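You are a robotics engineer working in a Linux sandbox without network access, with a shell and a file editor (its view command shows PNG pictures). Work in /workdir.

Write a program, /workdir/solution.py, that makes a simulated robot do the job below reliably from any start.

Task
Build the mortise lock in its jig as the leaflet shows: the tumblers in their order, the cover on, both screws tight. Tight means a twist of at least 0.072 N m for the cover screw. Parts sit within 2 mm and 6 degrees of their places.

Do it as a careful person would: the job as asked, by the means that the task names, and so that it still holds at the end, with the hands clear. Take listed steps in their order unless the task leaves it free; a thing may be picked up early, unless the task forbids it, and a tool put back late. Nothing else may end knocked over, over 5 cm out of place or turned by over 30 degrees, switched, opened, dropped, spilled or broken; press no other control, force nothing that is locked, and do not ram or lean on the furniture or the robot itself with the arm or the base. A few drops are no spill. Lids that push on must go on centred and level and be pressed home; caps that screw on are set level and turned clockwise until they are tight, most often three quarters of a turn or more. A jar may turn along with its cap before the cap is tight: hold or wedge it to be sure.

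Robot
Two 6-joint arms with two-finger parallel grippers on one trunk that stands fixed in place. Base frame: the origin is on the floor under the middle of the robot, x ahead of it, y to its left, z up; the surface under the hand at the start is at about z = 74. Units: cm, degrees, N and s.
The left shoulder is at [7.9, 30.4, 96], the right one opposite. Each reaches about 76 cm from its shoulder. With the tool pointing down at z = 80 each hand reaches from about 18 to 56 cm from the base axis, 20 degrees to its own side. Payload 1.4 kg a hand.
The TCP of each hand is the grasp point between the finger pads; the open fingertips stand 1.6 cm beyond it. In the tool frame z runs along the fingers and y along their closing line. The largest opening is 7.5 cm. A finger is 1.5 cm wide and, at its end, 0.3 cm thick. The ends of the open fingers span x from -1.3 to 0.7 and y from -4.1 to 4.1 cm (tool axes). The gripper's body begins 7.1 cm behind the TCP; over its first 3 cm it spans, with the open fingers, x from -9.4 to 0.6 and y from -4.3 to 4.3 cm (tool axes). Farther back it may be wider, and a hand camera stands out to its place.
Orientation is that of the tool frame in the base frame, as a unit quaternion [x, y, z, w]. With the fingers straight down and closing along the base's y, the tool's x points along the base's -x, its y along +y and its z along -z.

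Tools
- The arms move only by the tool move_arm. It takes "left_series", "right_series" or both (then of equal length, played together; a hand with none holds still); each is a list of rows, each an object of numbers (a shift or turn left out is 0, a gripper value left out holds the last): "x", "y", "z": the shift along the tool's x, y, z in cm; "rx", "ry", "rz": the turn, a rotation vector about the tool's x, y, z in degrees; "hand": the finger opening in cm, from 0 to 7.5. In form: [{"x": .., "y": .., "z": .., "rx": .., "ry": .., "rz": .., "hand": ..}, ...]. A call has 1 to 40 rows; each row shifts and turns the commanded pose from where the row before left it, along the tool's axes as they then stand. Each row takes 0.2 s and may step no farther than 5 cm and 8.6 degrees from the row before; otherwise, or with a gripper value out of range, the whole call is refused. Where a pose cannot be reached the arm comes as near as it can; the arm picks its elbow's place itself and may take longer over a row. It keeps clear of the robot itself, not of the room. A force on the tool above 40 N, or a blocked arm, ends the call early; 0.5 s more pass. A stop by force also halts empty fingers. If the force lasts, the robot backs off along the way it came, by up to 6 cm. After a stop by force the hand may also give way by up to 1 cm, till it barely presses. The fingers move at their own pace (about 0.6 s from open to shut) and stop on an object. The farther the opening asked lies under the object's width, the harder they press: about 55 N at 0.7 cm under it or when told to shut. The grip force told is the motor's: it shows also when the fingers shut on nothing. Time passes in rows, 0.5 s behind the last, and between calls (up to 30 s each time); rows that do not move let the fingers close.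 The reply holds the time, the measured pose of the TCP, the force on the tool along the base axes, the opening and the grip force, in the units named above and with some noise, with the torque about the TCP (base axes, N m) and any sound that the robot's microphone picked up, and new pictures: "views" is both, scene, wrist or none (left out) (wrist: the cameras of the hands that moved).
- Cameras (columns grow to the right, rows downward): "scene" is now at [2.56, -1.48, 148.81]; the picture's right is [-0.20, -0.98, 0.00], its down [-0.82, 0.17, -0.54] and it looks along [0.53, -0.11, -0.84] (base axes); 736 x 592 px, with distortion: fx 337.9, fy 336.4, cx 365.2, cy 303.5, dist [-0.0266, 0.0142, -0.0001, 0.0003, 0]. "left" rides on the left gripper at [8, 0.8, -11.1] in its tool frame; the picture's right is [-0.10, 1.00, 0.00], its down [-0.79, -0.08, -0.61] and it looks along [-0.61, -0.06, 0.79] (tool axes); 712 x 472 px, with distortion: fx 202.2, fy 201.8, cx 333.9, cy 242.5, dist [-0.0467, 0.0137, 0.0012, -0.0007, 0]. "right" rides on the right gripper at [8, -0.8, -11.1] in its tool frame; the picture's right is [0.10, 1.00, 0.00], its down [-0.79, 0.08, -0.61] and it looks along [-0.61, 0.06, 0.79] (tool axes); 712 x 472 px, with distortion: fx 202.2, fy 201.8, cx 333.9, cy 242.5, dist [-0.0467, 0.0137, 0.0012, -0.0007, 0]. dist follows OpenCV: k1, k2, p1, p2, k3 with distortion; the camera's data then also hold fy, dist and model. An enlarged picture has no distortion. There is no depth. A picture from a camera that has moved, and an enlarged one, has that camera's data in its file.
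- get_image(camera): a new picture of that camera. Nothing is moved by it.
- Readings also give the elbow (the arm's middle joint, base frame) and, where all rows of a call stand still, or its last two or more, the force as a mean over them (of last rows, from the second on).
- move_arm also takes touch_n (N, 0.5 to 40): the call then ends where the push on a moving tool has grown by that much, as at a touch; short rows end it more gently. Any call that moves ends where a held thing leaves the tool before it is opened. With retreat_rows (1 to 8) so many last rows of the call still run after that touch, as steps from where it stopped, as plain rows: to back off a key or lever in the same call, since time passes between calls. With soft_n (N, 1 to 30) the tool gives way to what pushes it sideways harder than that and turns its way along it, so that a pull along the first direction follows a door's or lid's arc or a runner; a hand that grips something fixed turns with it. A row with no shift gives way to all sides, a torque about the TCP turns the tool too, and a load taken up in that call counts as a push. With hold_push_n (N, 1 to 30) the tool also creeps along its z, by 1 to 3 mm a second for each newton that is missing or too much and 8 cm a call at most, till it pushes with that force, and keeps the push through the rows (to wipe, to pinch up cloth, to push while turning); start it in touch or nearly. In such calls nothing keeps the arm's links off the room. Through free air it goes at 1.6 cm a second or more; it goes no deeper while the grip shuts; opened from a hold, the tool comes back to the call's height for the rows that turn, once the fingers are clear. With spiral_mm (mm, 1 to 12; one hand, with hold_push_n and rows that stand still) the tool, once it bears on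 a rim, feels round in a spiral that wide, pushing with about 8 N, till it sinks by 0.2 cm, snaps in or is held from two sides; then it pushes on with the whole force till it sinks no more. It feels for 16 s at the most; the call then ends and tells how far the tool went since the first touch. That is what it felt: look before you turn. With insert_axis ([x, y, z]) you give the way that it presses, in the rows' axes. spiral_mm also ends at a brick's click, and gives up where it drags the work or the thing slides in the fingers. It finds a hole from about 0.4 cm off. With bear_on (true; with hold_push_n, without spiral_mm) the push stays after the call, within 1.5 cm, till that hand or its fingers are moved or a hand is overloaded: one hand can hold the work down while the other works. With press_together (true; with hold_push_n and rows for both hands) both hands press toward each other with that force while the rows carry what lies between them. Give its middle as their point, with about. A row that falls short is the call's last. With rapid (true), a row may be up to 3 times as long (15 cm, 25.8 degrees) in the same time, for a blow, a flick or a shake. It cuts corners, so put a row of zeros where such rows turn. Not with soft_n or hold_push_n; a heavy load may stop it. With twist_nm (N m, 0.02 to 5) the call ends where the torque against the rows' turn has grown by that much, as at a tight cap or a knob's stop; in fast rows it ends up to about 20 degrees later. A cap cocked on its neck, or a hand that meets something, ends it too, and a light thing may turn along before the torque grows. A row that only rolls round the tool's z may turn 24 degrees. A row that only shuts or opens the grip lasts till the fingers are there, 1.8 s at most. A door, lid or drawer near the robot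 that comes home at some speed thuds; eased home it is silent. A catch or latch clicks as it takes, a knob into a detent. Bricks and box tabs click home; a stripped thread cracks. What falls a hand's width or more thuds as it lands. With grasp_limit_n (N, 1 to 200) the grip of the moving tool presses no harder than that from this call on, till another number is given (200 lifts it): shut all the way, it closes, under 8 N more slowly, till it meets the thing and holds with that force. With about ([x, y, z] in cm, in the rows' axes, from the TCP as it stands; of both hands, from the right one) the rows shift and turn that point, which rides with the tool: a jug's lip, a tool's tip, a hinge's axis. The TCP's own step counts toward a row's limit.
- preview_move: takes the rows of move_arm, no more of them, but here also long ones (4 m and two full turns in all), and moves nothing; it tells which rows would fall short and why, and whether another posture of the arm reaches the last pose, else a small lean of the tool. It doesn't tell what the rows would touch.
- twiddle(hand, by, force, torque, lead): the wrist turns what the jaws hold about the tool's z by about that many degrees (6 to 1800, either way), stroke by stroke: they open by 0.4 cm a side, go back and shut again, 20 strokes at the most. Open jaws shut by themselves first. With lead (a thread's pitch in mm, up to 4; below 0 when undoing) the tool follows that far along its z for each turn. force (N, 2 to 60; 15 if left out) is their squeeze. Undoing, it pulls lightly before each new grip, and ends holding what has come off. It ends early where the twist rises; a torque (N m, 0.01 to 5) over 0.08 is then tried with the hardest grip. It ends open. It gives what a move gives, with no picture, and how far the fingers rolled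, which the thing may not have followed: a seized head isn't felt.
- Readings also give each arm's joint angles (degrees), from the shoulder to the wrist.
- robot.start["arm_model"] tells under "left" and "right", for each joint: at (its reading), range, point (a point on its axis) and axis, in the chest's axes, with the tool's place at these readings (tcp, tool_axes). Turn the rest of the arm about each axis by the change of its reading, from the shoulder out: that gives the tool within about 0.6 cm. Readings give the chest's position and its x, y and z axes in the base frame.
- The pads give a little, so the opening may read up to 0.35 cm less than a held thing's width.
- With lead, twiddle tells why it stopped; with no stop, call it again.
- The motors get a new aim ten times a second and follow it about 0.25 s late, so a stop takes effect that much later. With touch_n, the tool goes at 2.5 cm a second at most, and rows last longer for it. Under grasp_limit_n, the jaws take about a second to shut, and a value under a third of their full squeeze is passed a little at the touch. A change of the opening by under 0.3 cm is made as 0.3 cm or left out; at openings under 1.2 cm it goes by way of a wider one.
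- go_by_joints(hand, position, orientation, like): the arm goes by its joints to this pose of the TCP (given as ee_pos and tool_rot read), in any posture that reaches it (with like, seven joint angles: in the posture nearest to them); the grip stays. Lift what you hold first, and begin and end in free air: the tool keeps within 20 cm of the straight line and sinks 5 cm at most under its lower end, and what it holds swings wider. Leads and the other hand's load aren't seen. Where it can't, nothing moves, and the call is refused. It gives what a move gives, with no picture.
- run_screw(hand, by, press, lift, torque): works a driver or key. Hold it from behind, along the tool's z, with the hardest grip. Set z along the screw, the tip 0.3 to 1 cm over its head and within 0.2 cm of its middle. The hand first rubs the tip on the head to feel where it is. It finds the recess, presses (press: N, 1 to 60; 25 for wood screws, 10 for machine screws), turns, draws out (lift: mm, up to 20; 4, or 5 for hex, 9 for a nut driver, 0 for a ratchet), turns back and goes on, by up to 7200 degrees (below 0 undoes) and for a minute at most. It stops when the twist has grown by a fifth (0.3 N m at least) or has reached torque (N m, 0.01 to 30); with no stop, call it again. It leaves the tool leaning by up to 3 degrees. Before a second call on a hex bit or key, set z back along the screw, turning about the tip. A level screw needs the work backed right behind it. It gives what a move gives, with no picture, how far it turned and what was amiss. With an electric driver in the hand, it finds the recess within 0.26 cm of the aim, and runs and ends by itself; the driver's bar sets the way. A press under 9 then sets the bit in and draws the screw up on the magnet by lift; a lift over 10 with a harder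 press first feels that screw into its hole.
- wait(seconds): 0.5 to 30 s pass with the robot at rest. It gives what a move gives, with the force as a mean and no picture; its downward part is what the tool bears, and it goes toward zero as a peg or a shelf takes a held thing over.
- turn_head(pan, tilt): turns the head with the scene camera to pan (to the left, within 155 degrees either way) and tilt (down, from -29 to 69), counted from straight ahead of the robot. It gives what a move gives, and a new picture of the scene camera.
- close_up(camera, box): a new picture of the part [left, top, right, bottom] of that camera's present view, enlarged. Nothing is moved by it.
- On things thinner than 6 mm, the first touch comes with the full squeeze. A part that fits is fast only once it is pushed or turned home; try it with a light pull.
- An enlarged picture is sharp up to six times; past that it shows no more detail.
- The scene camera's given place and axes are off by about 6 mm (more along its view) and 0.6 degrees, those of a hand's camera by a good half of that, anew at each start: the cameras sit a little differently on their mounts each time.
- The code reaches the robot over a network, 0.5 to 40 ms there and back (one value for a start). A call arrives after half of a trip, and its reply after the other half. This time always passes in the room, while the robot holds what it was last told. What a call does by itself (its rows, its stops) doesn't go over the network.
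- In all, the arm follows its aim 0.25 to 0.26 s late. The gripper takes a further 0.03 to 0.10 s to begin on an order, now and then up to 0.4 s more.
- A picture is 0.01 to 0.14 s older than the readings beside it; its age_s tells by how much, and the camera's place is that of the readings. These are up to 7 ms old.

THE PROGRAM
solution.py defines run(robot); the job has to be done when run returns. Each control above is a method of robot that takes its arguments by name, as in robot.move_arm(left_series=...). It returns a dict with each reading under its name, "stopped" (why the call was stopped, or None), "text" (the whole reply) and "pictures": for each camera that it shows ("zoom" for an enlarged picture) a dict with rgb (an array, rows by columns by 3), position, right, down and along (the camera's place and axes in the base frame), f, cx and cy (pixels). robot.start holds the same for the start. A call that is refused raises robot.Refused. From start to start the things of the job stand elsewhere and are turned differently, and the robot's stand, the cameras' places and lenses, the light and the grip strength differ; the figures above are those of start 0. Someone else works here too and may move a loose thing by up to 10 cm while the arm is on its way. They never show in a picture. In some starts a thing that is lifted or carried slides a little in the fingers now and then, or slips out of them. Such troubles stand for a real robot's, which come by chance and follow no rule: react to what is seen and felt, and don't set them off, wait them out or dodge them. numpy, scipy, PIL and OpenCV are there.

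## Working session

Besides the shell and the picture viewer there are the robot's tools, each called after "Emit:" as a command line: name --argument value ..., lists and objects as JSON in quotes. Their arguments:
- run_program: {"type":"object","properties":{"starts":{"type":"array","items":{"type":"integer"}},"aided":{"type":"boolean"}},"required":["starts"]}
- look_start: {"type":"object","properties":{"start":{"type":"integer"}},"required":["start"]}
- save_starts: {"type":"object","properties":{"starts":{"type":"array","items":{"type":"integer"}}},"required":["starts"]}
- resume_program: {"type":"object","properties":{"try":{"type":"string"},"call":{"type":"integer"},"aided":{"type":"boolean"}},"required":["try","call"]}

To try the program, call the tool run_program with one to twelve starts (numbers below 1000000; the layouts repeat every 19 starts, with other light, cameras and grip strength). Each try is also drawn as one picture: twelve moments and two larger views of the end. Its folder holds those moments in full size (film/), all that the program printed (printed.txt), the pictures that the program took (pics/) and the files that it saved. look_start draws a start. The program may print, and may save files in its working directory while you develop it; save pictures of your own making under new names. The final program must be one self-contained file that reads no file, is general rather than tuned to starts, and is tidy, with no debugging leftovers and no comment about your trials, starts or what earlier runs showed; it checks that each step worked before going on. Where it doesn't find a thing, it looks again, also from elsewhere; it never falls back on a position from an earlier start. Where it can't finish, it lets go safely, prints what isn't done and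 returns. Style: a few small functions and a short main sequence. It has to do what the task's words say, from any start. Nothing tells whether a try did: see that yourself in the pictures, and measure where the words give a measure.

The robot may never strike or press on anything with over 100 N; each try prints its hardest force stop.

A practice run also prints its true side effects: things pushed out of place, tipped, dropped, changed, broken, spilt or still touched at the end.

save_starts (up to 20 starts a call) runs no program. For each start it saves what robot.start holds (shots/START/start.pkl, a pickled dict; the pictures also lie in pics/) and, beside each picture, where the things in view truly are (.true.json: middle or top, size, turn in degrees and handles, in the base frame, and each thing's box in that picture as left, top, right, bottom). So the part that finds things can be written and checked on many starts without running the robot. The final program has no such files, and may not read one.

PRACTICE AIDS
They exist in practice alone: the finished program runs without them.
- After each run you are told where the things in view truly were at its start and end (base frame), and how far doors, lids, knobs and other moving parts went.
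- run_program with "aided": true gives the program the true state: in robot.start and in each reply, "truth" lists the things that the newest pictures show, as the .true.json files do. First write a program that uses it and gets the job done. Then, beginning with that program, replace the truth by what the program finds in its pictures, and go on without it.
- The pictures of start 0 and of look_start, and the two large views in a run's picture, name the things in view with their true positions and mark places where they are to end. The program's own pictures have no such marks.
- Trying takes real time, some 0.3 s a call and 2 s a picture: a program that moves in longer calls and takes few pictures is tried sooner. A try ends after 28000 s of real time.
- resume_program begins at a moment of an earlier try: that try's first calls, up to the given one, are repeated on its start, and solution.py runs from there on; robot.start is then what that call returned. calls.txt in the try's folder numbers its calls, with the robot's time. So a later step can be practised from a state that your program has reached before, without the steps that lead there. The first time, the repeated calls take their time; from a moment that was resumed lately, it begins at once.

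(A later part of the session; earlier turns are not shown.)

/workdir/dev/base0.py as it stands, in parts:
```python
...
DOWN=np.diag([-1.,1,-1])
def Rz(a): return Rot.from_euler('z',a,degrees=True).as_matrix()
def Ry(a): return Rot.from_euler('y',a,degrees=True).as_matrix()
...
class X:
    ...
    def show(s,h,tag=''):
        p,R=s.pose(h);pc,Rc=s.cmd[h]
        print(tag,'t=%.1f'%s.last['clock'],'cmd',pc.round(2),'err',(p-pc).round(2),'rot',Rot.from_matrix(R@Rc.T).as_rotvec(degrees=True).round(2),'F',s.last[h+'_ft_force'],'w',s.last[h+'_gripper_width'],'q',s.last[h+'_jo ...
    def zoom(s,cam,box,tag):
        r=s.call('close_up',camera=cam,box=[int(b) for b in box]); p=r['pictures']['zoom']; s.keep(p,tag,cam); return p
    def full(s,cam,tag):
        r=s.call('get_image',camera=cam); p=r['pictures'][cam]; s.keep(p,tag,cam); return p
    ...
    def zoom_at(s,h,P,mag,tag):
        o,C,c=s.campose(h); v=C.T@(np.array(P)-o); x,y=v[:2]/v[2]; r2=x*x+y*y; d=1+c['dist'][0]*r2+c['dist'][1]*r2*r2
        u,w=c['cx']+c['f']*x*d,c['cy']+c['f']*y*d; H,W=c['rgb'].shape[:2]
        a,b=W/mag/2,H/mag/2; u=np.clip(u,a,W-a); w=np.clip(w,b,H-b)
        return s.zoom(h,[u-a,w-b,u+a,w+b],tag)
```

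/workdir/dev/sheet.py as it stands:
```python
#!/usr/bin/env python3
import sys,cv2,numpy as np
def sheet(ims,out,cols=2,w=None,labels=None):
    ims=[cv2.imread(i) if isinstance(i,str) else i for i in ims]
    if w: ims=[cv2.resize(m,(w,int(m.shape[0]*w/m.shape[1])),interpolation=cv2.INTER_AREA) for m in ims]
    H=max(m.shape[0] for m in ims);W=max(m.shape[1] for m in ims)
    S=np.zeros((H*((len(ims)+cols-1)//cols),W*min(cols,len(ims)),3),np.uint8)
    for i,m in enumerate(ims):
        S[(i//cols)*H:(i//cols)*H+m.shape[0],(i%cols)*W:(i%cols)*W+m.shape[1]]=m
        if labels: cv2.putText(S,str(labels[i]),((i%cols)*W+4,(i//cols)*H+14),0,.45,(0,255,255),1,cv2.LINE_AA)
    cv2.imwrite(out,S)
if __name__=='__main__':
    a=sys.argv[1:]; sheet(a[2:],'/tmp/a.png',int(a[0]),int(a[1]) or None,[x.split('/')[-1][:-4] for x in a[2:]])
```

View /tmp/a.png

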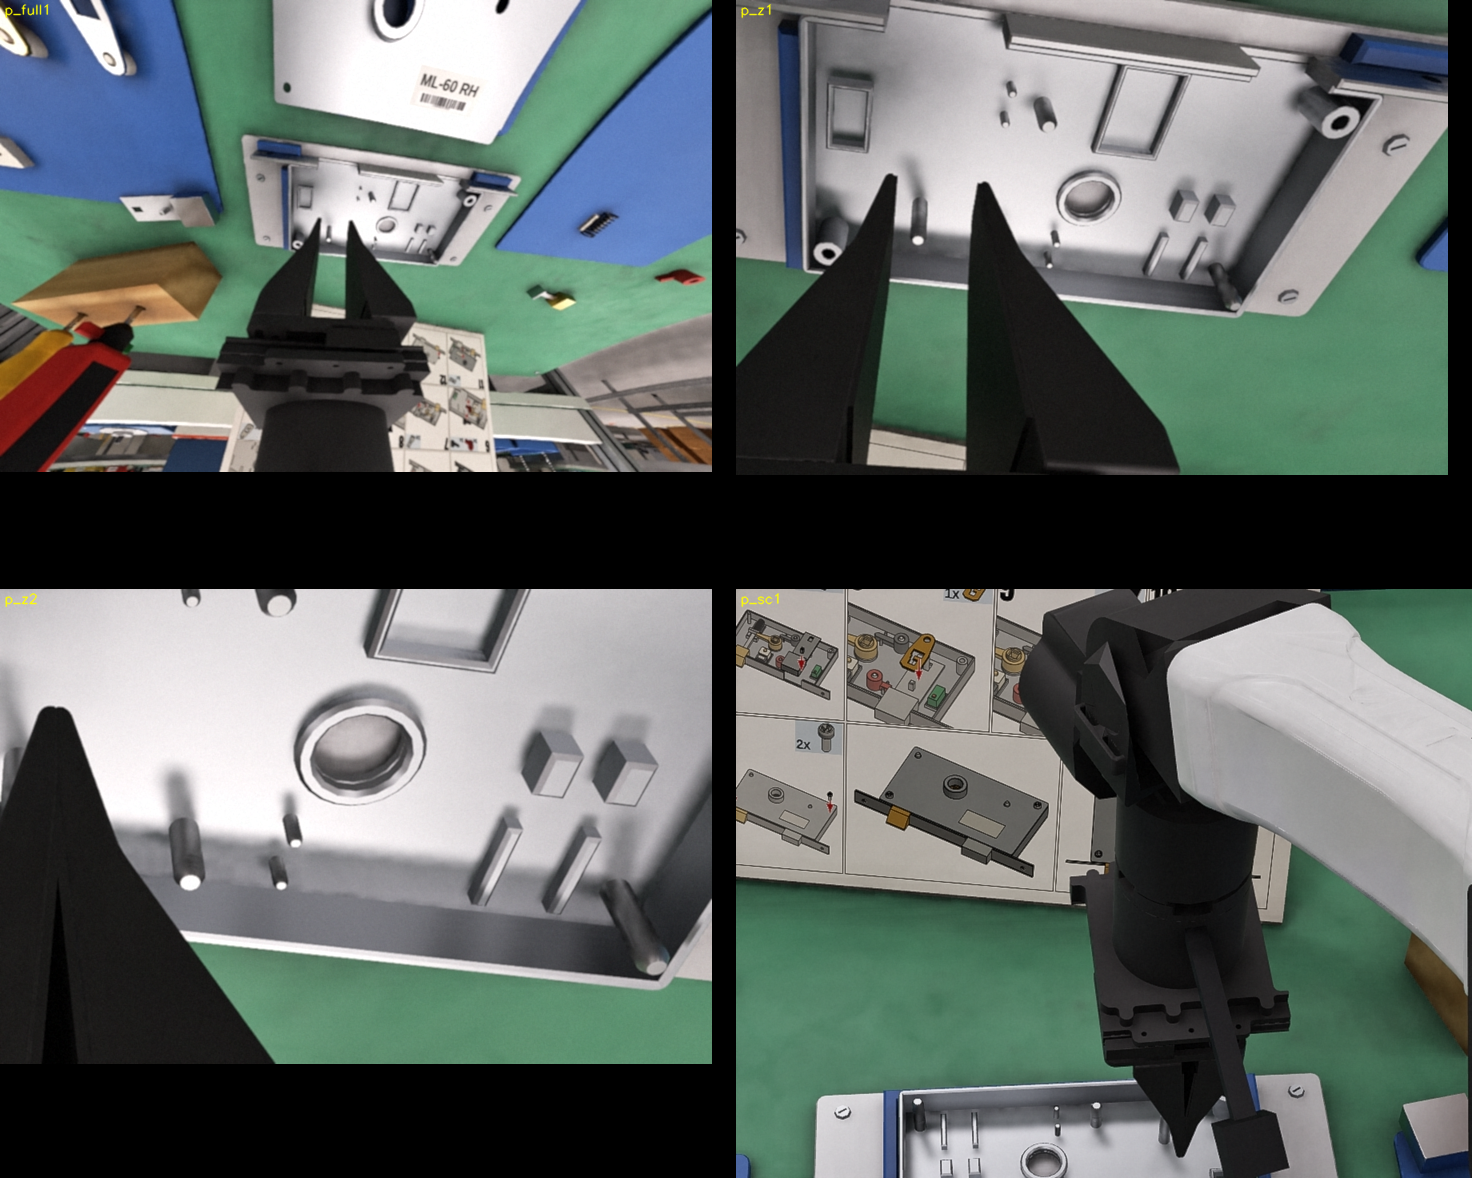

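```bash
cd /workdir/dev; cat > kin0.py <<'EOF'
import numpy as np,pickle,json
from scipy.spatial.transform import Rotation as Rot
from base0 import *
class Kin:
    def __init__(s,m,chest=(0,0,96)):
        k=[0,1,3,4,5,6]
        s.at=np.array(m['at'])[k]; s.rng=np.array(m['range'])[k]; s.pt=np.array(m['point'])[k]+chest
        s.ax=np.array(m['axis'])[k]; s.ax/=np.linalg.norm(s.ax,axis=1)[:,None]
        s.p=np.array(m['tcp'])+chest; s.R=Rot.from_matrix(np.array(m['tool_axes']).T).as_matrix()
    def fk(s,q):
        R=np.eye(3);t=np.zeros(3);A=[];P=[]
        for i in range(6):
            A.append(R@s.ax[i]);P.append(R@s.pt[i]+t)
            Ri=Rot.from_rotvec(s.ax[i]*(q[i]-s.at[i]),degrees=True).as_matrix()
            t=t+R@(s.pt[i]-Ri@s.pt[i]);R=R@Ri
        p=R@s.p+t;A=np.array(A);P=np.array(P)
        return p,R@s.R,np.vstack([np.cross(A,p-P).T,A.T]),P
    def ik(s,p,R,q):
        q=np.array(q,float)
        for i in range(60):
            pp,RR,J,_=s.fk(q);e=np.r_[p-pp,20*Rot.from_matrix(R@RR.T).as_rotvec()];J[3:]*=20
            if np.linalg.norm(e)<.01: break
            d=np.degrees(J.T@np.linalg.solve(J@J.T+.5*np.eye(6),e));d*=min(1,20/abs(d).max())
            q=np.clip(q+d,s.rng[:,0],s.rng[:,1])
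        return q,np.linalg.norm(e)
if __name__=='__main__':
    d=pickle.load(open('../shots/7/start.pkl','rb'));K=Kin(d['arm_model']['right'])
    for e in pickle.load(open('../runs/005_start7/log.pkl','rb'))[:4]:
        q=np.array(e['last']['right_joint angles'])[[0,1,3,4,5,6]];p,R,_,P=K.fk(q)
        print(p.round(2),e['last']['right_ee_pos'],Rot.from_matrix(R@Rot.from_quat(e['last']['right_tool_rot']).as_matrix().T).as_rotvec(degrees=True).round(2))
    p,R,_,P=K.fk([0,0,90,90,90,0]);print(p.round(2),P.round(2),R.round(3))
    for z in(76.5,80,84,90,96):
      for tilt in(0,10,20,30,45):
        out=[]
        for yaw in(0,60,90):
            good=[r for r in range(10,80) if K.ik(np.array([6+r,-30,z]),Ry(-tilt)@Rz(yaw)@DOWN,[0,40,70,70,90,0])[1]<.05]
            out.append((good[0],good[-1]) if good else None)
        print(z,tilt,out)
EOF
python3 kin0.py
```

```text
[48.38 -9.69 88.17] [48.34, -9.67, 88.21] [ 0.01 -0.04 -0.04]
[48.38 -9.69 88.17] [48.34, -9.67, 88.21] [ 0.01 -0.04 -0.04]
[48.11 -9.7  82.85] [48.1, -9.72, 82.82] [-0.04 -0.12  0.03]
[48.11 -9.7  82.85] [48.1, -9.72, 82.82] [-0.04 -0.12  0.03]
[ 28.1  -30.   104.36] [[  6.   -30.    91.91]
 [  8.   -30.    96.  ]
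 [  8.01 -30.   122.4 ]
 [ 32.5  -30.   128.4 ]
 [ 36.45 -30.   120.99]
 [ 32.5  -30.01 117.47]] [[-1. -0. -0.]
 [-0.  1. -0.]
 [ 0. -0. -1.]]
76.5 0 [(10, 49), (10, 51), (10, 53)]
76.5 10 [(10, 53), (11, 55), (13, 57)]
76.5 20 [(14, 57), (15, 59), (18, 61)]
76.5 30 [(18, 61), (20, 63), (22, 65)]
76.5 45 [(25, 67), (26, 68), (27, 70)]
80 0 [(10, 48), (10, 50), (10, 52)]
80 10 [(10, 52), (10, 54), (10, 57)]
80 20 [(10, 57), (12, 59), (15, 61)]
80 30 [(15, 61), (18, 63), (20, 65)]
80 45 [(24, 67), (25, 68), (27, 70)]
84 0 [(10, 47), (10, 49), (10, 51)]
84 10 [(10, 52), (10, 54), (10, 56)]
84 20 [(10, 56), (10, 58), (10, 60)]
84 30 [(10, 60), (10, 62), (10, 64)]
84 45 [(19, 66), (10, 68), (10, 70)]
90 0 [(10, 45), (10, 47), (10, 49)]
90 10 [(10, 50), (10, 52), (10, 54)]
90 20 [(10, 54), (10, 56), (10, 58)]
90 30 [(10, 59), (10, 61), (10, 63)]
90 45 [(11, 65), (10, 67), (10, 69)]
96 0 [(10, 40), (10, 42), (10, 44)]
96 10 [(10, 46), (10, 49), (10, 51)]
96 20 [(10, 51), (10, 54), (10, 56)]
96 30 [(10, 56), (10, 58), (10, 61)]
96 45 [(10, 63), (11, 65), (12, 67)]
```

```bash
cd /workdir/dev; sed -i 's/^from base0 import \*//' kin0.py; python3 - <<'EOF'
src=open('base0.py').read()+open('kin0.py').read().split("if __name__")[0]
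src+='''
def run(robot):
    x=X(robot); h='right'; x.dt=0
    rec=[]
    def go(p,R,**k):
        x.go(h,p,R,**k); rec.append((x.cmd[h],dict(x.last)))
    R=Ry(-25)@DOWN
    go([40,-20,95],R); p=np.array([48,-8,83.]); go(p.copy(),R)
    for ax in range(3):
        for d in [.1]*8+[-.1]*16+[.1]*8:
            p[ax]+=d; go(p.copy(),R)
    pickle.dump(rec,open('rec.pkl','wb'))
    # case from several sides
    C=[50.4,-5,75.5]
    for i,(pp,yaw,tilt) in enumerate([([55,-5,84],0,25),([52,-5,82],0,40),([53,-12,84],40,25),([50,-1,84],70,25),([52,-8,83],-30,30),([56,-5,86],0,10)]):
        x.go(h,pp,Rz(yaw)@Ry(-tilt)@DOWN); x.show(h)
        x.full(h,'f%d'%i)
        x.zoom_at(h,C,2.2,'c%d'%i)
        x.zoom_at(h,[50.4,-9.5,75.5],4.5,'cr%d'%i)
        x.zoom_at(h,[50.4,-0.5,75.5],4.5,'cl%d'%i)
    # right gripper seen by the left camera
    x.go(h,[35,-10,95],DOWN,hand=2.0); x.show(h)
    x.go('left',[33,5,97],Rz(-90)@Ry(-45)@DOWN); x.show('left')
    x.full('left','g0'); x.zoom_at('left',[35,-10,97],5,'g1')
    x.go(h,[35,-10,95],Rz(60)@DOWN); x.show(h)
    x.zoom_at('left',[35,-10,97],5,'g2')
    x.zoom(h,[260,170,420,280],'g3')
'''
open('../solution.py','w').write(src)
EOF
```

```text
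(no output)
```

Emit:
run_program --starts '[7]'

```text
start 7: the program ran to its end; ended at 95 s after 135 calls; force stops 0; side effects: none; picture: runs/006_start7/film.png
truly, at the start (base frame, cm): latch bolt middle [61.3, 26.9, 74.8], turned 165.0 degrees; bolt spring middle [48.0, 20.1, 75.1], turned -90.0 degrees; spindle follower middle [31.9, 24.2, 75.1], turned 69.0 degrees; return rocker middle [39.2, 42.2, 74.7], turned -121.0 degrees; throw cam middle [54.4, 38.9, 74.7], turned -45.0 degrees; clutch motor middle [30.0, 9.3, 74.7], turned 163.0 degrees; deadbolt middle [52.7, -26.9, 75.2], turned -170.0 degrees; brass tumbler middle [38.7, -31.5, 75.4], turned -90.0 degrees; black tumbler middle [38.7, -37.0, 75.4], turned -90.0 degrees; steel tumbler middle [38.7, -26.0, 75.4], turned -90.0 degrees; bolt switch middle [38.7, -48.6, 74.7], turned 166.0 degrees; mortise cover middle [36.9, -6.0, 76.2], turned 88.0 degrees; cover screw middle [48.4, -49.2, 74.3], turned 88.0 degrees; cover screw middle [51.5, -48.2, 74.3], turned -146.0 degrees; latch parts board middle [43.5, 22.5, 74.5], turned -90.0 degrees; bolt parts board middle [43.0, -33.0, 74.8], turned -90.0 degrees
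truly, at the end (base frame, cm): latch bolt middle [61.3, 26.9, 74.8], turned 165.0 degrees; bolt spring middle [48.0, 20.1, 75.1], turned -90.0 degrees; spindle follower middle [31.9, 24.2, 75.1], turned 69.0 degrees; return rocker middle [39.2, 42.2, 74.7], turned -121.0 degrees; throw cam middle [54.4, 38.9, 74.7], turned -45.0 degrees; clutch motor middle [30.0, 9.3, 74.7], turned 163.0 degrees; deadbolt middle [52.7, -26.9, 75.2], turned -170.0 degrees; brass tumbler middle [38.7, -31.5, 75.4], turned -90.0 degrees; black tumbler middle [38.7, -37.0, 75.4], turned -90.0 degrees; steel tumbler middle [38.7, -26.0, 75.4], turned -90.0 degrees; bolt switch middle [38.7, -48.6, 74.7], turned 166.0 degrees; mortise cover middle [36.9, -6.0, 76.2], turned 88.0 degrees; cover screw middle [48.4, -49.2, 74.3], turned 88.0 degrees; cover screw middle [51.5, -48.2, 74.3], turned -146.0 degrees; cover plate rest middle [36.7, -3.2, 74.7], turned -88.0 degrees; mortise case middle [50.4, -5.0, 76.0], turned -90.0 degrees
 t=76.9 cmd [55. -5. 84.] err [-0.15  0.15  0.39] rot [ 0.14 -0.65 -0.09] F [-7.1, -2.8, -0.4] w 7.49 q [28.8, 56.8, 0.0, 52.3, 48.1, 101.9, 26.6] None dt 0.73
 t=78.3 cmd [52. -5. 82.] err [ 0.18 -0.1  -0.59] rot [ 0.04  0.85 -0.11] F [2.8, 1.2, -0.2] w 7.49 q [32.5, 43.0, 0.0, 89.5, 13.0, 109.9, 26.5] None dt 0.68
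 t=80.5 cmd [ 53. -12.  84.] err [-0.08  0.08  0.51] rot [-0.12 -0.84 -0.34] F [-4.9, -1.7, 0.5] w 7.49 q [20.0, 42.8, 0.0, 77.7, 35.1, 82.2, -18.1] None dt 1.13
 t=82.3 cmd [50. -1. 84.] err [ 0.15 -0.35  0.43] rot [ 0.06 -0.53 -0.64] F [-5.5, -3.6, -0.8] w 7.49 q [31.0, 51.3, 0.0, 62.1, 46.0, 75.0, -35.8] None dt 1.00
 t=86.0 cmd [52. -8. 83.] err [-0.22  0.26  0.34] rot [0.3  0.1  0.81] F [-5.3, -3.7, 0.3] w 7.49 q [30.2, 48.9, 0.0, 69.4, 45.2, 115.1, 55.6] None dt 1.81
 t=87.8 cmd [56. -5. 86.] err [-1.64 -0.99 -0.79] rot [ -1.8   -7.54 -10.99] F [-2.5, -0.9, 0.5] w 7.49 q [27.2, 72.8, 0.0, 17.8, 76.0, 101.7, 36.7] None dt 0.83
 t=90.2 cmd [ 35. -10.  95.] err [-2.63  3.31 -4.09] rot [ -2.07  -7.35 -10.56] F [2.6, 1.0, -0.3] w 1.95 q [39.2, 21.6, 0.0, 94.1, 60.5, 96.6, 49.6] None dt 1.16
 t=93.9 cmd [33.  5. 97.] err [-0.11  0.4  -0.25] rot [0.72 0.53 0.66] F [1.1, 0.1, 0.2] w 7.49 q [31.0, 2.6, 0.0, 110.4, 40.4, 53.3, -49.2] None dt 2.07
 t=95.2 cmd [ 35. -10.  95.] err [-3.09  2.99 -3.7 ] rot [  1.22  -7.86 -57.73] F [-0.3, -1.2, -0.9] w 1.95 q [40.3, 21.7, 0.0, 93.1, 61.5, 96.6, 38.0] None dt 0.71
```

```bash
cd /workdir/dev; cat > an1.py <<'EOF'
from base0 import *; from kin0 import Kin
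d=pickle.load(open('../shots/7/start.pkl','rb'));K=Kin(d['arm_model']['right'])
np.set_printoptions(suppress=True,linewidth=200,precision=2)
rec=pickle.load(open('../runs/006_start7/rec.pkl','rb'))
q0=None
for i,((p,R),l) in enumerate(rec):
    q=np.array(l['right_joint angles'])[[0,1,3,4,5,6]]
    qc,_=K.ik(p,R,q)
    if i==1:q0=qc;p0=p
    if i>=1 and (i<35 or i>65): print(i,(p-p0)*10,(np.array(l['right_ee_pos'])-p0)*10,(qc-q0).round(1),(q-q0).round(1))
print(rec[3][1]['text'][-300:])
EOF
python3 an1.py; cd ../runs/006*; /workdir/dev/sheet.py 2 0 p_g0.png p_g1.png p_g2.png p_g3.png; python3 -c "
import pickle
print(pickle.load(open('log.pkl','rb'))[-1]['last'].keys())"
```

```text
1 [0. 0. 0.] [-4.3 -3.6  2. ] [0. 0. 0. 0. 0. 0.] [-0.3 -0.8  0.8  0.7 -0.3 -0.4]
2 [1. 0. 0.] [-2.3 -2.4  1.9] [-0.1  0.2 -0.3  0.1 -0.  -0.1] [-0.3 -0.5  0.3  0.7 -0.4 -0.4]
3 [2. 0. 0.] [-1.  -1.8  2. ] [-0.1  0.4 -0.6  0.2 -0.  -0.1] [-0.3 -0.3 -0.1  0.7 -0.4 -0.4]
4 [3. 0. 0.] [ 0.8 -2.   2.7] [-0.2  0.5 -0.9  0.3 -0.1 -0.2] [-0.4 -0.1 -0.4  0.7 -0.4 -0.4]
5 [4. 0. 0.] [ 1.2 -1.   1.9] [-0.3  0.7 -1.2  0.5 -0.1 -0.2] [-0.3  0.1 -0.6  0.7 -0.4 -0.4]
6 [5. 0. 0.] [ 2.6 -0.4  2.7] [-0.3  0.9 -1.6  0.6 -0.1 -0.3] [-0.3  0.2 -0.9  0.7 -0.4 -0.4]
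7 [6. 0. 0.] [ 4.1 -0.1  2.5] [-0.4  1.1 -1.9  0.7 -0.1 -0.4] [-0.4  0.4 -1.3  0.7 -0.4 -0.4]
8 [7. 0. 0.] [5.  0.4 2.7] [-0.4  1.3 -2.2  0.8 -0.2 -0.4] [-0.4  0.6 -1.5  0.7 -0.4 -0.4]
9 [8. 0. 0.] [5.7 1.3 2.6] [-0.5  1.5 -2.5  0.9 -0.2 -0.5] [-0.3  0.8 -1.8  0.8 -0.3 -0.4]
10 [7. 0. 0.] [6.2 0.7 2.8] [-0.4  1.3 -2.2  0.8 -0.2 -0.4] [-0.4  0.7 -1.8  0.8 -0.3 -0.4]
11 [6. 0. 0.] [5.9 1.1 2.9] [-0.4  1.1 -1.9  0.7 -0.1 -0.4] [-0.4  0.7 -1.8  0.8 -0.3 -0.4]
12 [5. 0. 0.] [6.  0.9 2.9] [-0.3  0.9 -1.6  0.6 -0.1 -0.3] [-0.4  0.7 -1.8  0.8 -0.3 -0.4]
13 [4. 0. 0.] [5.9 1.  2.9] [-0.3  0.7 -1.2  0.5 -0.1 -0.2] [-0.4  0.7 -1.8  0.8 -0.3 -0.4]
14 [3. 0. 0.] [5.1 1.3 2.3] [-0.2  0.5 -0.9  0.4 -0.1 -0.2] [-0.3  0.7 -1.7  0.8 -0.3 -0.4]
15 [2. 0. 0.] [4.  0.9 1.5] [-0.1  0.4 -0.6  0.2 -0.  -0.1] [-0.3  0.7 -1.5  0.8 -0.3 -0.4]
16 [1. 0. 0.] [ 1.6 -0.4 -0.7] [-0.1  0.2 -0.3  0.1 -0.  -0.1] [-0.3  0.7 -1.   0.8 -0.3 -0.4]
17 [0. 0. 0.] [ 0.3 -0.7 -2.3] [-0.  0. -0.  0.  0. -0.] [-0.2  0.7 -0.7  0.7 -0.3 -0.3]
18 [-1.  0.  0.] [-1.3 -1.6 -3.5] [ 0.1 -0.2  0.3 -0.1  0.   0.1] [-0.2  0.7 -0.3  0.6 -0.3 -0.4]
19 [-2.  0.  0.] [-2.3 -2.  -4.9] [ 0.1 -0.4  0.6 -0.2  0.   0.1] [-0.2  0.6 -0.1  0.5 -0.3 -0.3]
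20 [-3.  0.  0.] [-3.  -1.7 -5.2] [ 0.2 -0.5  0.9 -0.3  0.1  0.2] [-0.1  0.6  0.1  0.5 -0.3 -0.3]
21 [-4.  0.  0.] [-4.6 -2.4 -5.5] [ 0.2 -0.7  1.2 -0.4  0.1  0.2] [-0.1  0.4  0.4  0.4 -0.3 -0.2]
22 [-5.  0.  0.] [-5.9 -1.9 -6.1] [ 0.3 -0.9  1.5 -0.6  0.1  0.3] [ 0.   0.4  0.7  0.3 -0.3 -0.1]
23 [-6.  0.  0.] [-6.7 -1.4 -6.6] [ 0.4 -1.1  1.8 -0.7  0.1  0.4] [ 0.1  0.3  1.   0.2 -0.3 -0. ]
24 [-7.  0.  0.] [-8.1 -2.2 -5.8] [ 0.4 -1.2  2.1 -0.8  0.2  0.4] [ 0.1 -0.1  1.4  0.1 -0.3 -0.1]
25 [-8.  0.  0.] [-9.  -1.9 -6.3] [ 0.5 -1.4  2.4 -0.9  0.2  0.5] [ 0.2 -0.2  1.7 -0.1 -0.2 -0. ]
26 [-7.  0.  0.] [-9.  -1.9 -6.5] [ 0.4 -1.2  2.1 -0.8  0.2  0.4] [ 0.2 -0.2  1.7 -0.1 -0.2 -0. ]
27 [-6.  0.  0.] [-8.9 -1.9 -6.5] [ 0.4 -1.1  1.8 -0.7  0.1  0.4] [ 0.2 -0.2  1.6 -0.1 -0.2 -0. ]
28 [-5.  0.  0.] [-8.8 -2.1 -6.4] [ 0.3 -0.9  1.5 -0.5  0.1  0.3] [ 0.2 -0.2  1.6 -0.  -0.2 -0. ]
29 [-4.  0.  0.] [-8.8 -2.  -6.4] [ 0.3 -0.7  1.2 -0.4  0.1  0.2] [ 0.2 -0.2  1.6 -0.1 -0.2 -0. ]
30 [-3.  0.  0.] [-7.9 -3.  -6.1] [ 0.2 -0.5  0.9 -0.3  0.1  0.2] [ 0.  -0.1  1.5 -0.  -0.2 -0. ]
31 [-2.  0.  0.] [-5.6 -1.  -3.9] [ 0.1 -0.4  0.6 -0.2  0.1  0.1] [ 0.1 -0.2  1.1 -0.  -0.2 -0. ]
32 [-1.  0.  0.] [-3.6 -0.7 -2.4] [ 0.1 -0.2  0.3 -0.1  0.   0.1] [ 0.  -0.1  0.7 -0.  -0.2 -0. ]
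33 [0. 0. 0.] [-2.5  1.1 -0.5] [-0.  0. -0.  0.  0. -0.] [ 0.1 -0.1  0.3  0.1 -0.2 -0. ]
34 [0. 1. 0.] [-2.4  1.5 -0.2] [ 0.1  0.1 -0.2  0.1  0.   0.1] [ 0.2 -0.1  0.3  0.1 -0.2 -0. ]
66 [0. 0. 1.] [-1.8 -2.6 -2.9] [-0.  -0.1 -0.1  0.2  0.  -0. ] [-0.2  0.1  0.4  0.2 -0.1 -0.3]
67 [0. 0. 2.] [-0.7 -2.3 -1.1] [-0.  -0.2 -0.2  0.4  0.  -0. ] [-0.2  0.1  0.1  0.3 -0.1 -0.3]
68 [0. 0. 3.] [-1.1 -2.5 -1. ] [-0.  -0.3 -0.3  0.6  0.  -0. ] [-0.2  0.1 -0.   0.5 -0.1 -0.3]
69 [0. 0. 4.] [-1.6 -2.5 -1.1] [-0.  -0.3 -0.4  0.7  0.  -0. ] [-0.2  0.1 -0.   0.7 -0.1 -0.3]
70 [0. 0. 5.] [-1.9 -2.6 -1. ] [-0.  -0.4 -0.5  0.9  0.  -0. ] [-0.2  0.1 -0.   0.7 -0.1 -0.3]
71 [0. 0. 6.] [-2.3 -2.8 -0.6] [-0.  -0.5 -0.6  1.1 -0.  -0. ] [-0.2  0.1 -0.1  1.  -0.1 -0.3]
72 [0. 0. 7.] [-2.8 -3.1 -0.3] [-0.  -0.6 -0.7  1.3 -0.  -0. ] [-0.2  0.1 -0.2  1.3 -0.1 -0.3]
73 [0. 0. 8.] [-2.3 -3.   0.9] [-0.  -0.7 -0.8  1.5 -0.  -0. ] [-0.2  0.1 -0.5  1.5 -0.1 -0.3]
74 [0. 0. 7.] [-2.4 -2.9  0.7] [-0.  -0.6 -0.7  1.3 -0.  -0. ] [-0.2  0.1 -0.5  1.5 -0.1 -0.3]
75 [0. 0. 6.] [-2.4 -2.8  0.6] [-0.  -0.5 -0.6  1.1 -0.  -0. ] [-0.2  0.1 -0.5  1.5 -0.1 -0.3]
76 [0. 0. 5.] [-2.4 -2.7  0.6] [-0.  -0.4 -0.5  0.9 -0.  -0. ] [-0.2  0.1 -0.5  1.5 -0.1 -0.3]
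77 [0. 0. 4.] [-2.4 -2.7  0.7] [-0.  -0.3 -0.4  0.8 -0.  -0. ] [-0.2  0.1 -0.5  1.5 -0.1 -0.3]
78 [0. 0. 3.] [-1.8 -2.5  0.7] [-0.  -0.3 -0.3  0.6  0.  -0. ] [-0.2  0.1 -0.5  1.3 -0.1 -0.3]
79 [0. 0. 2.] [-1.8 -2.5  0.8] [-0.  -0.2 -0.2  0.4  0.  -0. ] [-0.2  0.1 -0.5  1.3 -0.1 -0.3]
80 [0. 0. 1.] [-1.4 -2.1  0.7] [-0.  -0.1 -0.1  0.2  0.  -0. ] [-0.2  0.1 -0.5  1.2 -0.1 -0.3]
81 [0. 0. 0.] [-0.9 -1.6  0.8] [-0.  0. -0.  0.  0. -0.] [-0.2  0.1 -0.5  1.  -0.1 -0.3]
82 [ 0.  0. -1.] [ 0.5 -0.8  0.9] [-0.   0.1  0.1 -0.2  0.  -0. ] [-0.2  0.1 -0.5  0.6 -0.1 -0.3]
83 [ 0.  0. -2.] [ 0.6 -0.8  0.6] [-0.   0.2  0.2 -0.4  0.  -0. ] [-0.2  0.1 -0.3  0.4 -0.1 -0.3]
84 [ 0.  0. -3.] [ 1.  -0.3  0.5] [-0.   0.3  0.3 -0.5  0.  -0. ] [-0.2  0.1 -0.3  0.3 -0.1 -0.2]
85 [ 0.  0. -4.] [ 2.4 -1.1  0.2] [-0.   0.4  0.4 -0.7  0.  -0. ] [-0.3  0.1 -0.1 -0.3 -0.1 -0.3]
86 [ 0.  0. -5.] [ 1.4 -0.2 -0.8] [-0.   0.4  0.5 -0.9  0.  -0. ] [-0.2  0.1  0.1 -0.4 -0.1 -0.2]
87 [ 0.  0. -6.] [ 1.1 -0.4 -1.5] [-0.   0.5  0.6 -1.1  0.  -0. ] [-0.2  0.1  0.3 -0.6 -0.1 -0.2]
88 [ 0.  0. -7.] [ 1.  -0.4 -1.9] [-0.   0.6  0.7 -1.3  0.  -0. ] [-0.2  0.1  0.4 -0.7 -0.1 -0.2]
89 [ 0.  0. -8.] [ 1.4 -0.2 -2.4] [-0.   0.7  0.7 -1.5  0.  -0. ] [-0.2  0.2  0.5 -1.  -0.1 -0.2]
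90 [ 0.  0. -7.] [ 1.3 -0.2 -2.4] [-0.   0.6  0.6 -1.3  0.  -0. ] [-0.2  0.2  0.5 -1.  -0.1 -0.2]
91 [ 0.  0. -6.] [ 1.3 -0.2 -2.3] [-0.   0.5  0.6 -1.1  0.  -0. ] [-0.2  0.2  0.5 -1.  -0.1 -0.2]
92 [ 0.  0. -5.] [ 1.3 -0.2 -2.3] [-0.   0.4  0.5 -0.9  0.  -0. ] [-0.2  0.1  0.5 -1.  -0.1 -0.2]
93 [ 0.  0. -4.] [ 1.3 -0.2 -2.3] [-0.   0.4  0.4 -0.7  0.  -0. ] [-0.2  0.1  0.5 -1.  -0.1 -0.2]
94 [ 0.  0. -3.] [ 1.2 -0.2 -2.2] [-0.   0.3  0.3 -0.5  0.  -0. ] [-0.1  0.1  0.5 -1.  -0.1 -0.2]
95 [ 0.  0. -2.] [ 0.7 -0.8 -2.4] [-0.   0.2  0.2 -0.4  0.  -0. ] [-0.2  0.1  0.5 -0.7 -0.1 -0.3]
96 [ 0.  0. -1.] [ 0.3 -0.9 -2.5] [-0.   0.1  0.1 -0.2  0.  -0. ] [-0.2  0.1  0.5 -0.6 -0.1 -0.2]
97 [0. 0. 0.] [ 0.2 -1.8 -2.4] [-0.  0. -0.  0.  0. -0.] [-0.3  0.1  0.5 -0.5 -0.1 -0.3]
orce: 0.0
right_joint angles: [29.2, 38.8, 0.0, 87.1, 32.2, 101.6, 26.7]
right_elbow: [22.2, -20.89, 116.6]
right joints allow a turn about the tool's z of: [90.0, -150.0]
chest position: [-0.01, 0.0, 96.02]
chest axes: [[1.0, 0.0, 0.0], [0.0, 1.0, 0.0], [0.0, 0.0, 1.0]]
head pan, tilt: [-3.3, 53.1]
dict_keys(['stopped', 'text', 'clock', 'left_ee_pos', 'left_tool_rot', 'left_ft_force', 'left_ft_torque', 'left_gripper_width', 'left_gripper_force', 'left_joint angles', 'left_elbow', 'right_ee_pos', 'right_tool_rot', 'right_ft_force', 'right_ft_torque', 'right_gripper_width', 'right_gripper_force', 'right_joint angles', 'right_elbow', 'chest position', 'chest axes', 'head pan, tilt', 'arm_model', "right joints allow a turn about the tool's z of", 'taken', '2.10 times; it has an f, cx and cy of its own', '4.20 times; it has an f, cx and cy of its own', '4.19 times; it has an f, cx and cy of its own', '2.11 times; it has an f, cx and cy of its own', '4.27 times; it has an f, cx and cy of its own', '2.12 times; it has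 an f, cx and cy of its own', '4.33 times; it has an f, cx and cy of its own', '4.23 times; it has an f, cx and cy of its own', '4.35 times; it has an f, cx and cy of its own', '4.31 times; it has an f, cx and cy of its own', 'right hand out of reach, approached as far as the arm can', '4.24 times; it has an f, cx and cy of its own', "left joints allow a turn about the tool's z of", '4.96 times; it has an f, cx and cy of its own', '4.93 times; it has an f, cx and cy of its own', '4.25 times; it has an f, cx and cy of its own'])
```

View /tmp/a.png

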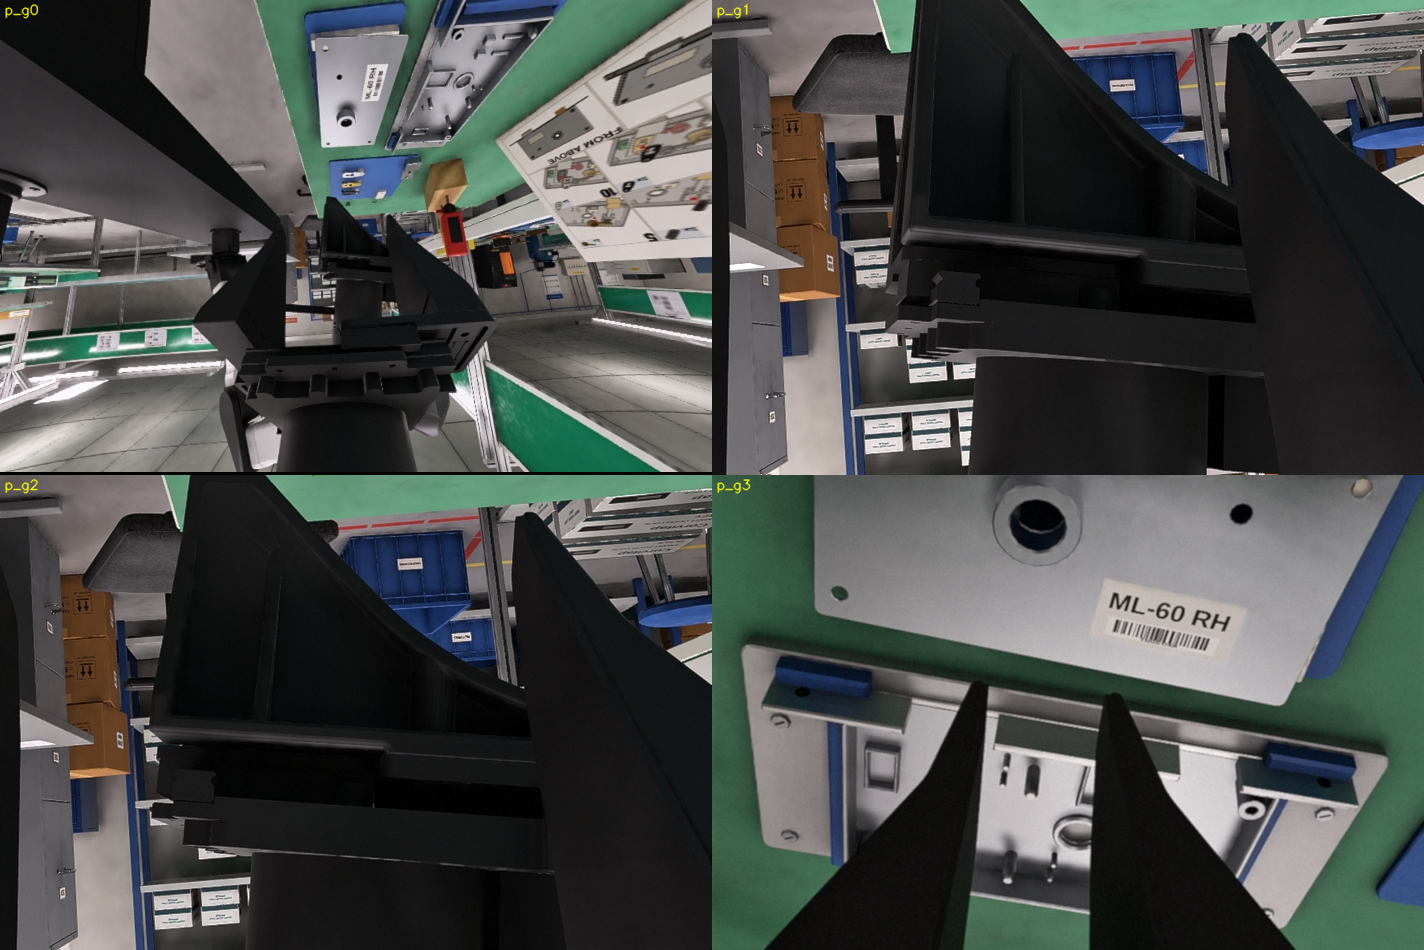

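```bash
cd /workdir/runs/006*; /workdir/dev/sheet.py 2 0 p_c5.png p_c3.png p_cl0.png p_cr0.png p_cl3.png p_cr2.png
```

```text
(no output)
```

View /tmp/a.png

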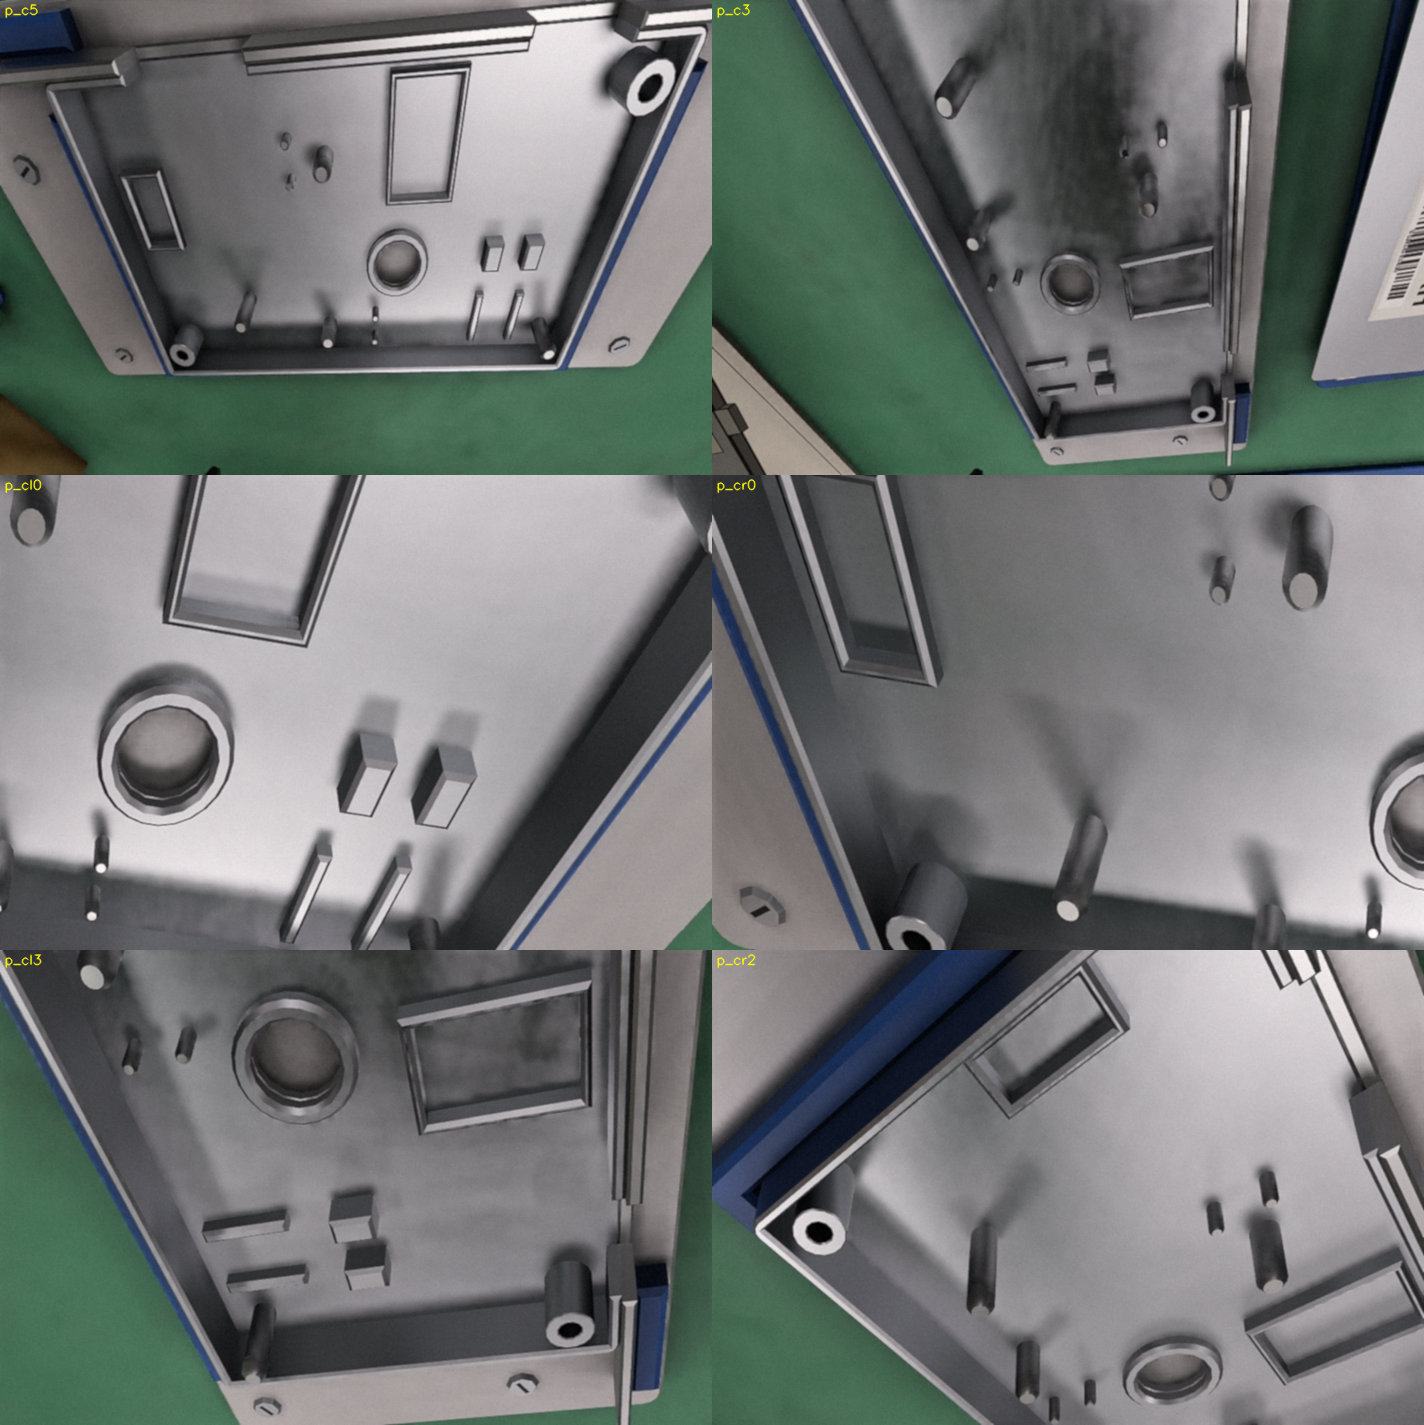

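```bash
cd /workdir/dev; cat > ba0.py <<'EOF'
from base0 import *
from scipy.optimize import least_squares
import json
np.set_printoptions(suppress=True,linewidth=200,precision=3)
log={e['tag']:e for e in pickle.load(open('../runs/006_start7/log.pkl','rb'))}
O={'c5':((0,0),dict(A=(650,88),B=(182,354),D=(550,354),T=(241,328),Rk=(328,343),Cm=(321,174),s3=(375,318),s4=(375,341),H=(397,264),J1=(27,170),J2=(124,355),J3=(620,344))),
'c3':((712,0),dict(A=(1203,414),T=(944,104),Rk=(973,243),Cm=(1149,209),H=(1069,284),J3=(1057,451),J4=(1180,440))),
'cl0':((0,475),dict(Cm=(32,526),s3=(101,868),s4=(91,916),H=(165,758))),
'cr0':((712,475),dict(B=(915,937),T=(1067,910),Cm=(1303,590),s1=(1219,486),s2=(1219,594),s3=(1373,933),J2=(762,906))),
'cl3':((0,950),dict(A=(570,1330),Rk=(93,976),s3=(183,1058),s4=(129,1068),H=(294,1055),J3=(266,1408),J4=(522,1385))),
'cr2':((712,950),dict(B=(819,1232),T=(981,1307),Rk=(1027,1396),Cm=(1272,1286),s1=(1271,1202),s2=(1216,1230),s3=(1090,1402),H=(1173,1374))),
'sc':((0,0),dict(A=(196,407),B=(503,200),D=(166,253),T=(444,232),Rk=(363,231),Cm=(390,342),s1=(418,358),s2=(412,337),s3=(323,259),s4=(317,240),H=(314,300),J1=(623,320),J2=(573,185),J3=(76,273),J4=(102,416)))}
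cams={k:log[k]['pic'] for k in O if k!='sc'}
cams['sc']=json.load(open('../runs/004_start0/pics/006_zoom.json'))
grp={k:k[-1] for k in O}
G=sorted(set(grp.values())); N=list(O['sc'][1])
def CR(c): return np.array(c['position'],float),np.stack([c['right'],c['down'],c['along']],1)
o,C=CR(cams['sc']);c=cams['sc']
P0=[]
for n in N:
    u,v=O['sc'][1][n]; d=C@[(u-c['cx'])/c['f'],(v-c['cy'])/c['f'],1]; P0.append(o+d*(76-o[2])/d[2])
P0=np.array(P0); sh=np.array([50.4,-5,76])-(P0[0]+P0[1])/2; P0+=sh; print(sh)
cams['sc']['position']=o+sh
def res(x):
    P=x[:3*len(N)].reshape(-1,3); D=x[3*len(N):].reshape(-1,6); r=[]
    for k,(off,pts) in O.items():
        c=cams[k];o,C=CR(c);d=D[G.index(grp[k])];C=Rot.from_rotvec(d[3:],degrees=True).as_matrix()@C;o=o+d[:3]
        for n,uv in pts.items():
            v=C.T@(P[N.index(n)]-o); r+=list(v[:2]/v[2]*c['f']+[c['cx'],c['cy']]-(np.array(uv)-off))
    g=lambda n:P[N.index(n)]
    r+=list(100*((g('A')+g('B'))/2-[50.4,-5,76.7]))+[100*(g('J1')-g('J3'))[2],100*(g('J2')-g('J4'))[2],100*(g('J2')-g('J3')+g('J1')-g('J4'))[0]]
    return np.r_[r,(D*[1,1,1,.2,.2,.2]).ravel(),D[G.index('c')]*3*[0,0,1,0,0,0]]
s=least_squares(res,np.r_[P0.ravel(),np.zeros(6*len(G))]);x=s.x
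print(np.abs(s.fun).max())
for n,p in zip(N,x[:3*len(N)].reshape(-1,3)): print(n,p-[50.4,-5,0])
D=x[3*len(N):].reshape(-1,6)
for g,d in zip(G,D): print(g,d)
pickle.dump(dict(zip(G,D)),open('ba0.pkl','wb'))
EOF
python3 ba0.py
```

```text
[6.292 9.612 0.   ]
3.1805638277330104
A [-3.823  7.856 76.827]
B [ 3.823 -7.856 76.573]
D [ 3.549  7.748 77.479]
T [ 2.29  -4.638 77.115]
Rk [ 3.453 -1.201 76.534]
Cm [-2.358 -0.998 76.524]
s1 [-2.901 -2.212 75.657]
s2 [-1.798 -2.212 75.618]
s3 [ 2.86   0.775 75.74 ]
s4 [ 3.915  0.764 75.77 ]
H [ 1.02   1.545 75.168]
J1 [ -2.545 -11.764  74.951]
J2 [  4.864 -11.697  75.057]
J3 [ 4.891 11.745 74.952]
J4 [-2.572 11.772 75.057]
0 [-0.277  0.419 -0.371 -2.436 -1.438  1.287]
2 [-0.039  0.026 -0.073 -1.37  -1.821  1.406]
3 [ 0.608  0.046  0.111 -0.922 -0.856  1.543]
5 [-0.178  0.328 -0.191 -1.534 -0.904  1.587]
c [ 0.527  0.069  0.038 -0.077  0.119 -0.118]
```

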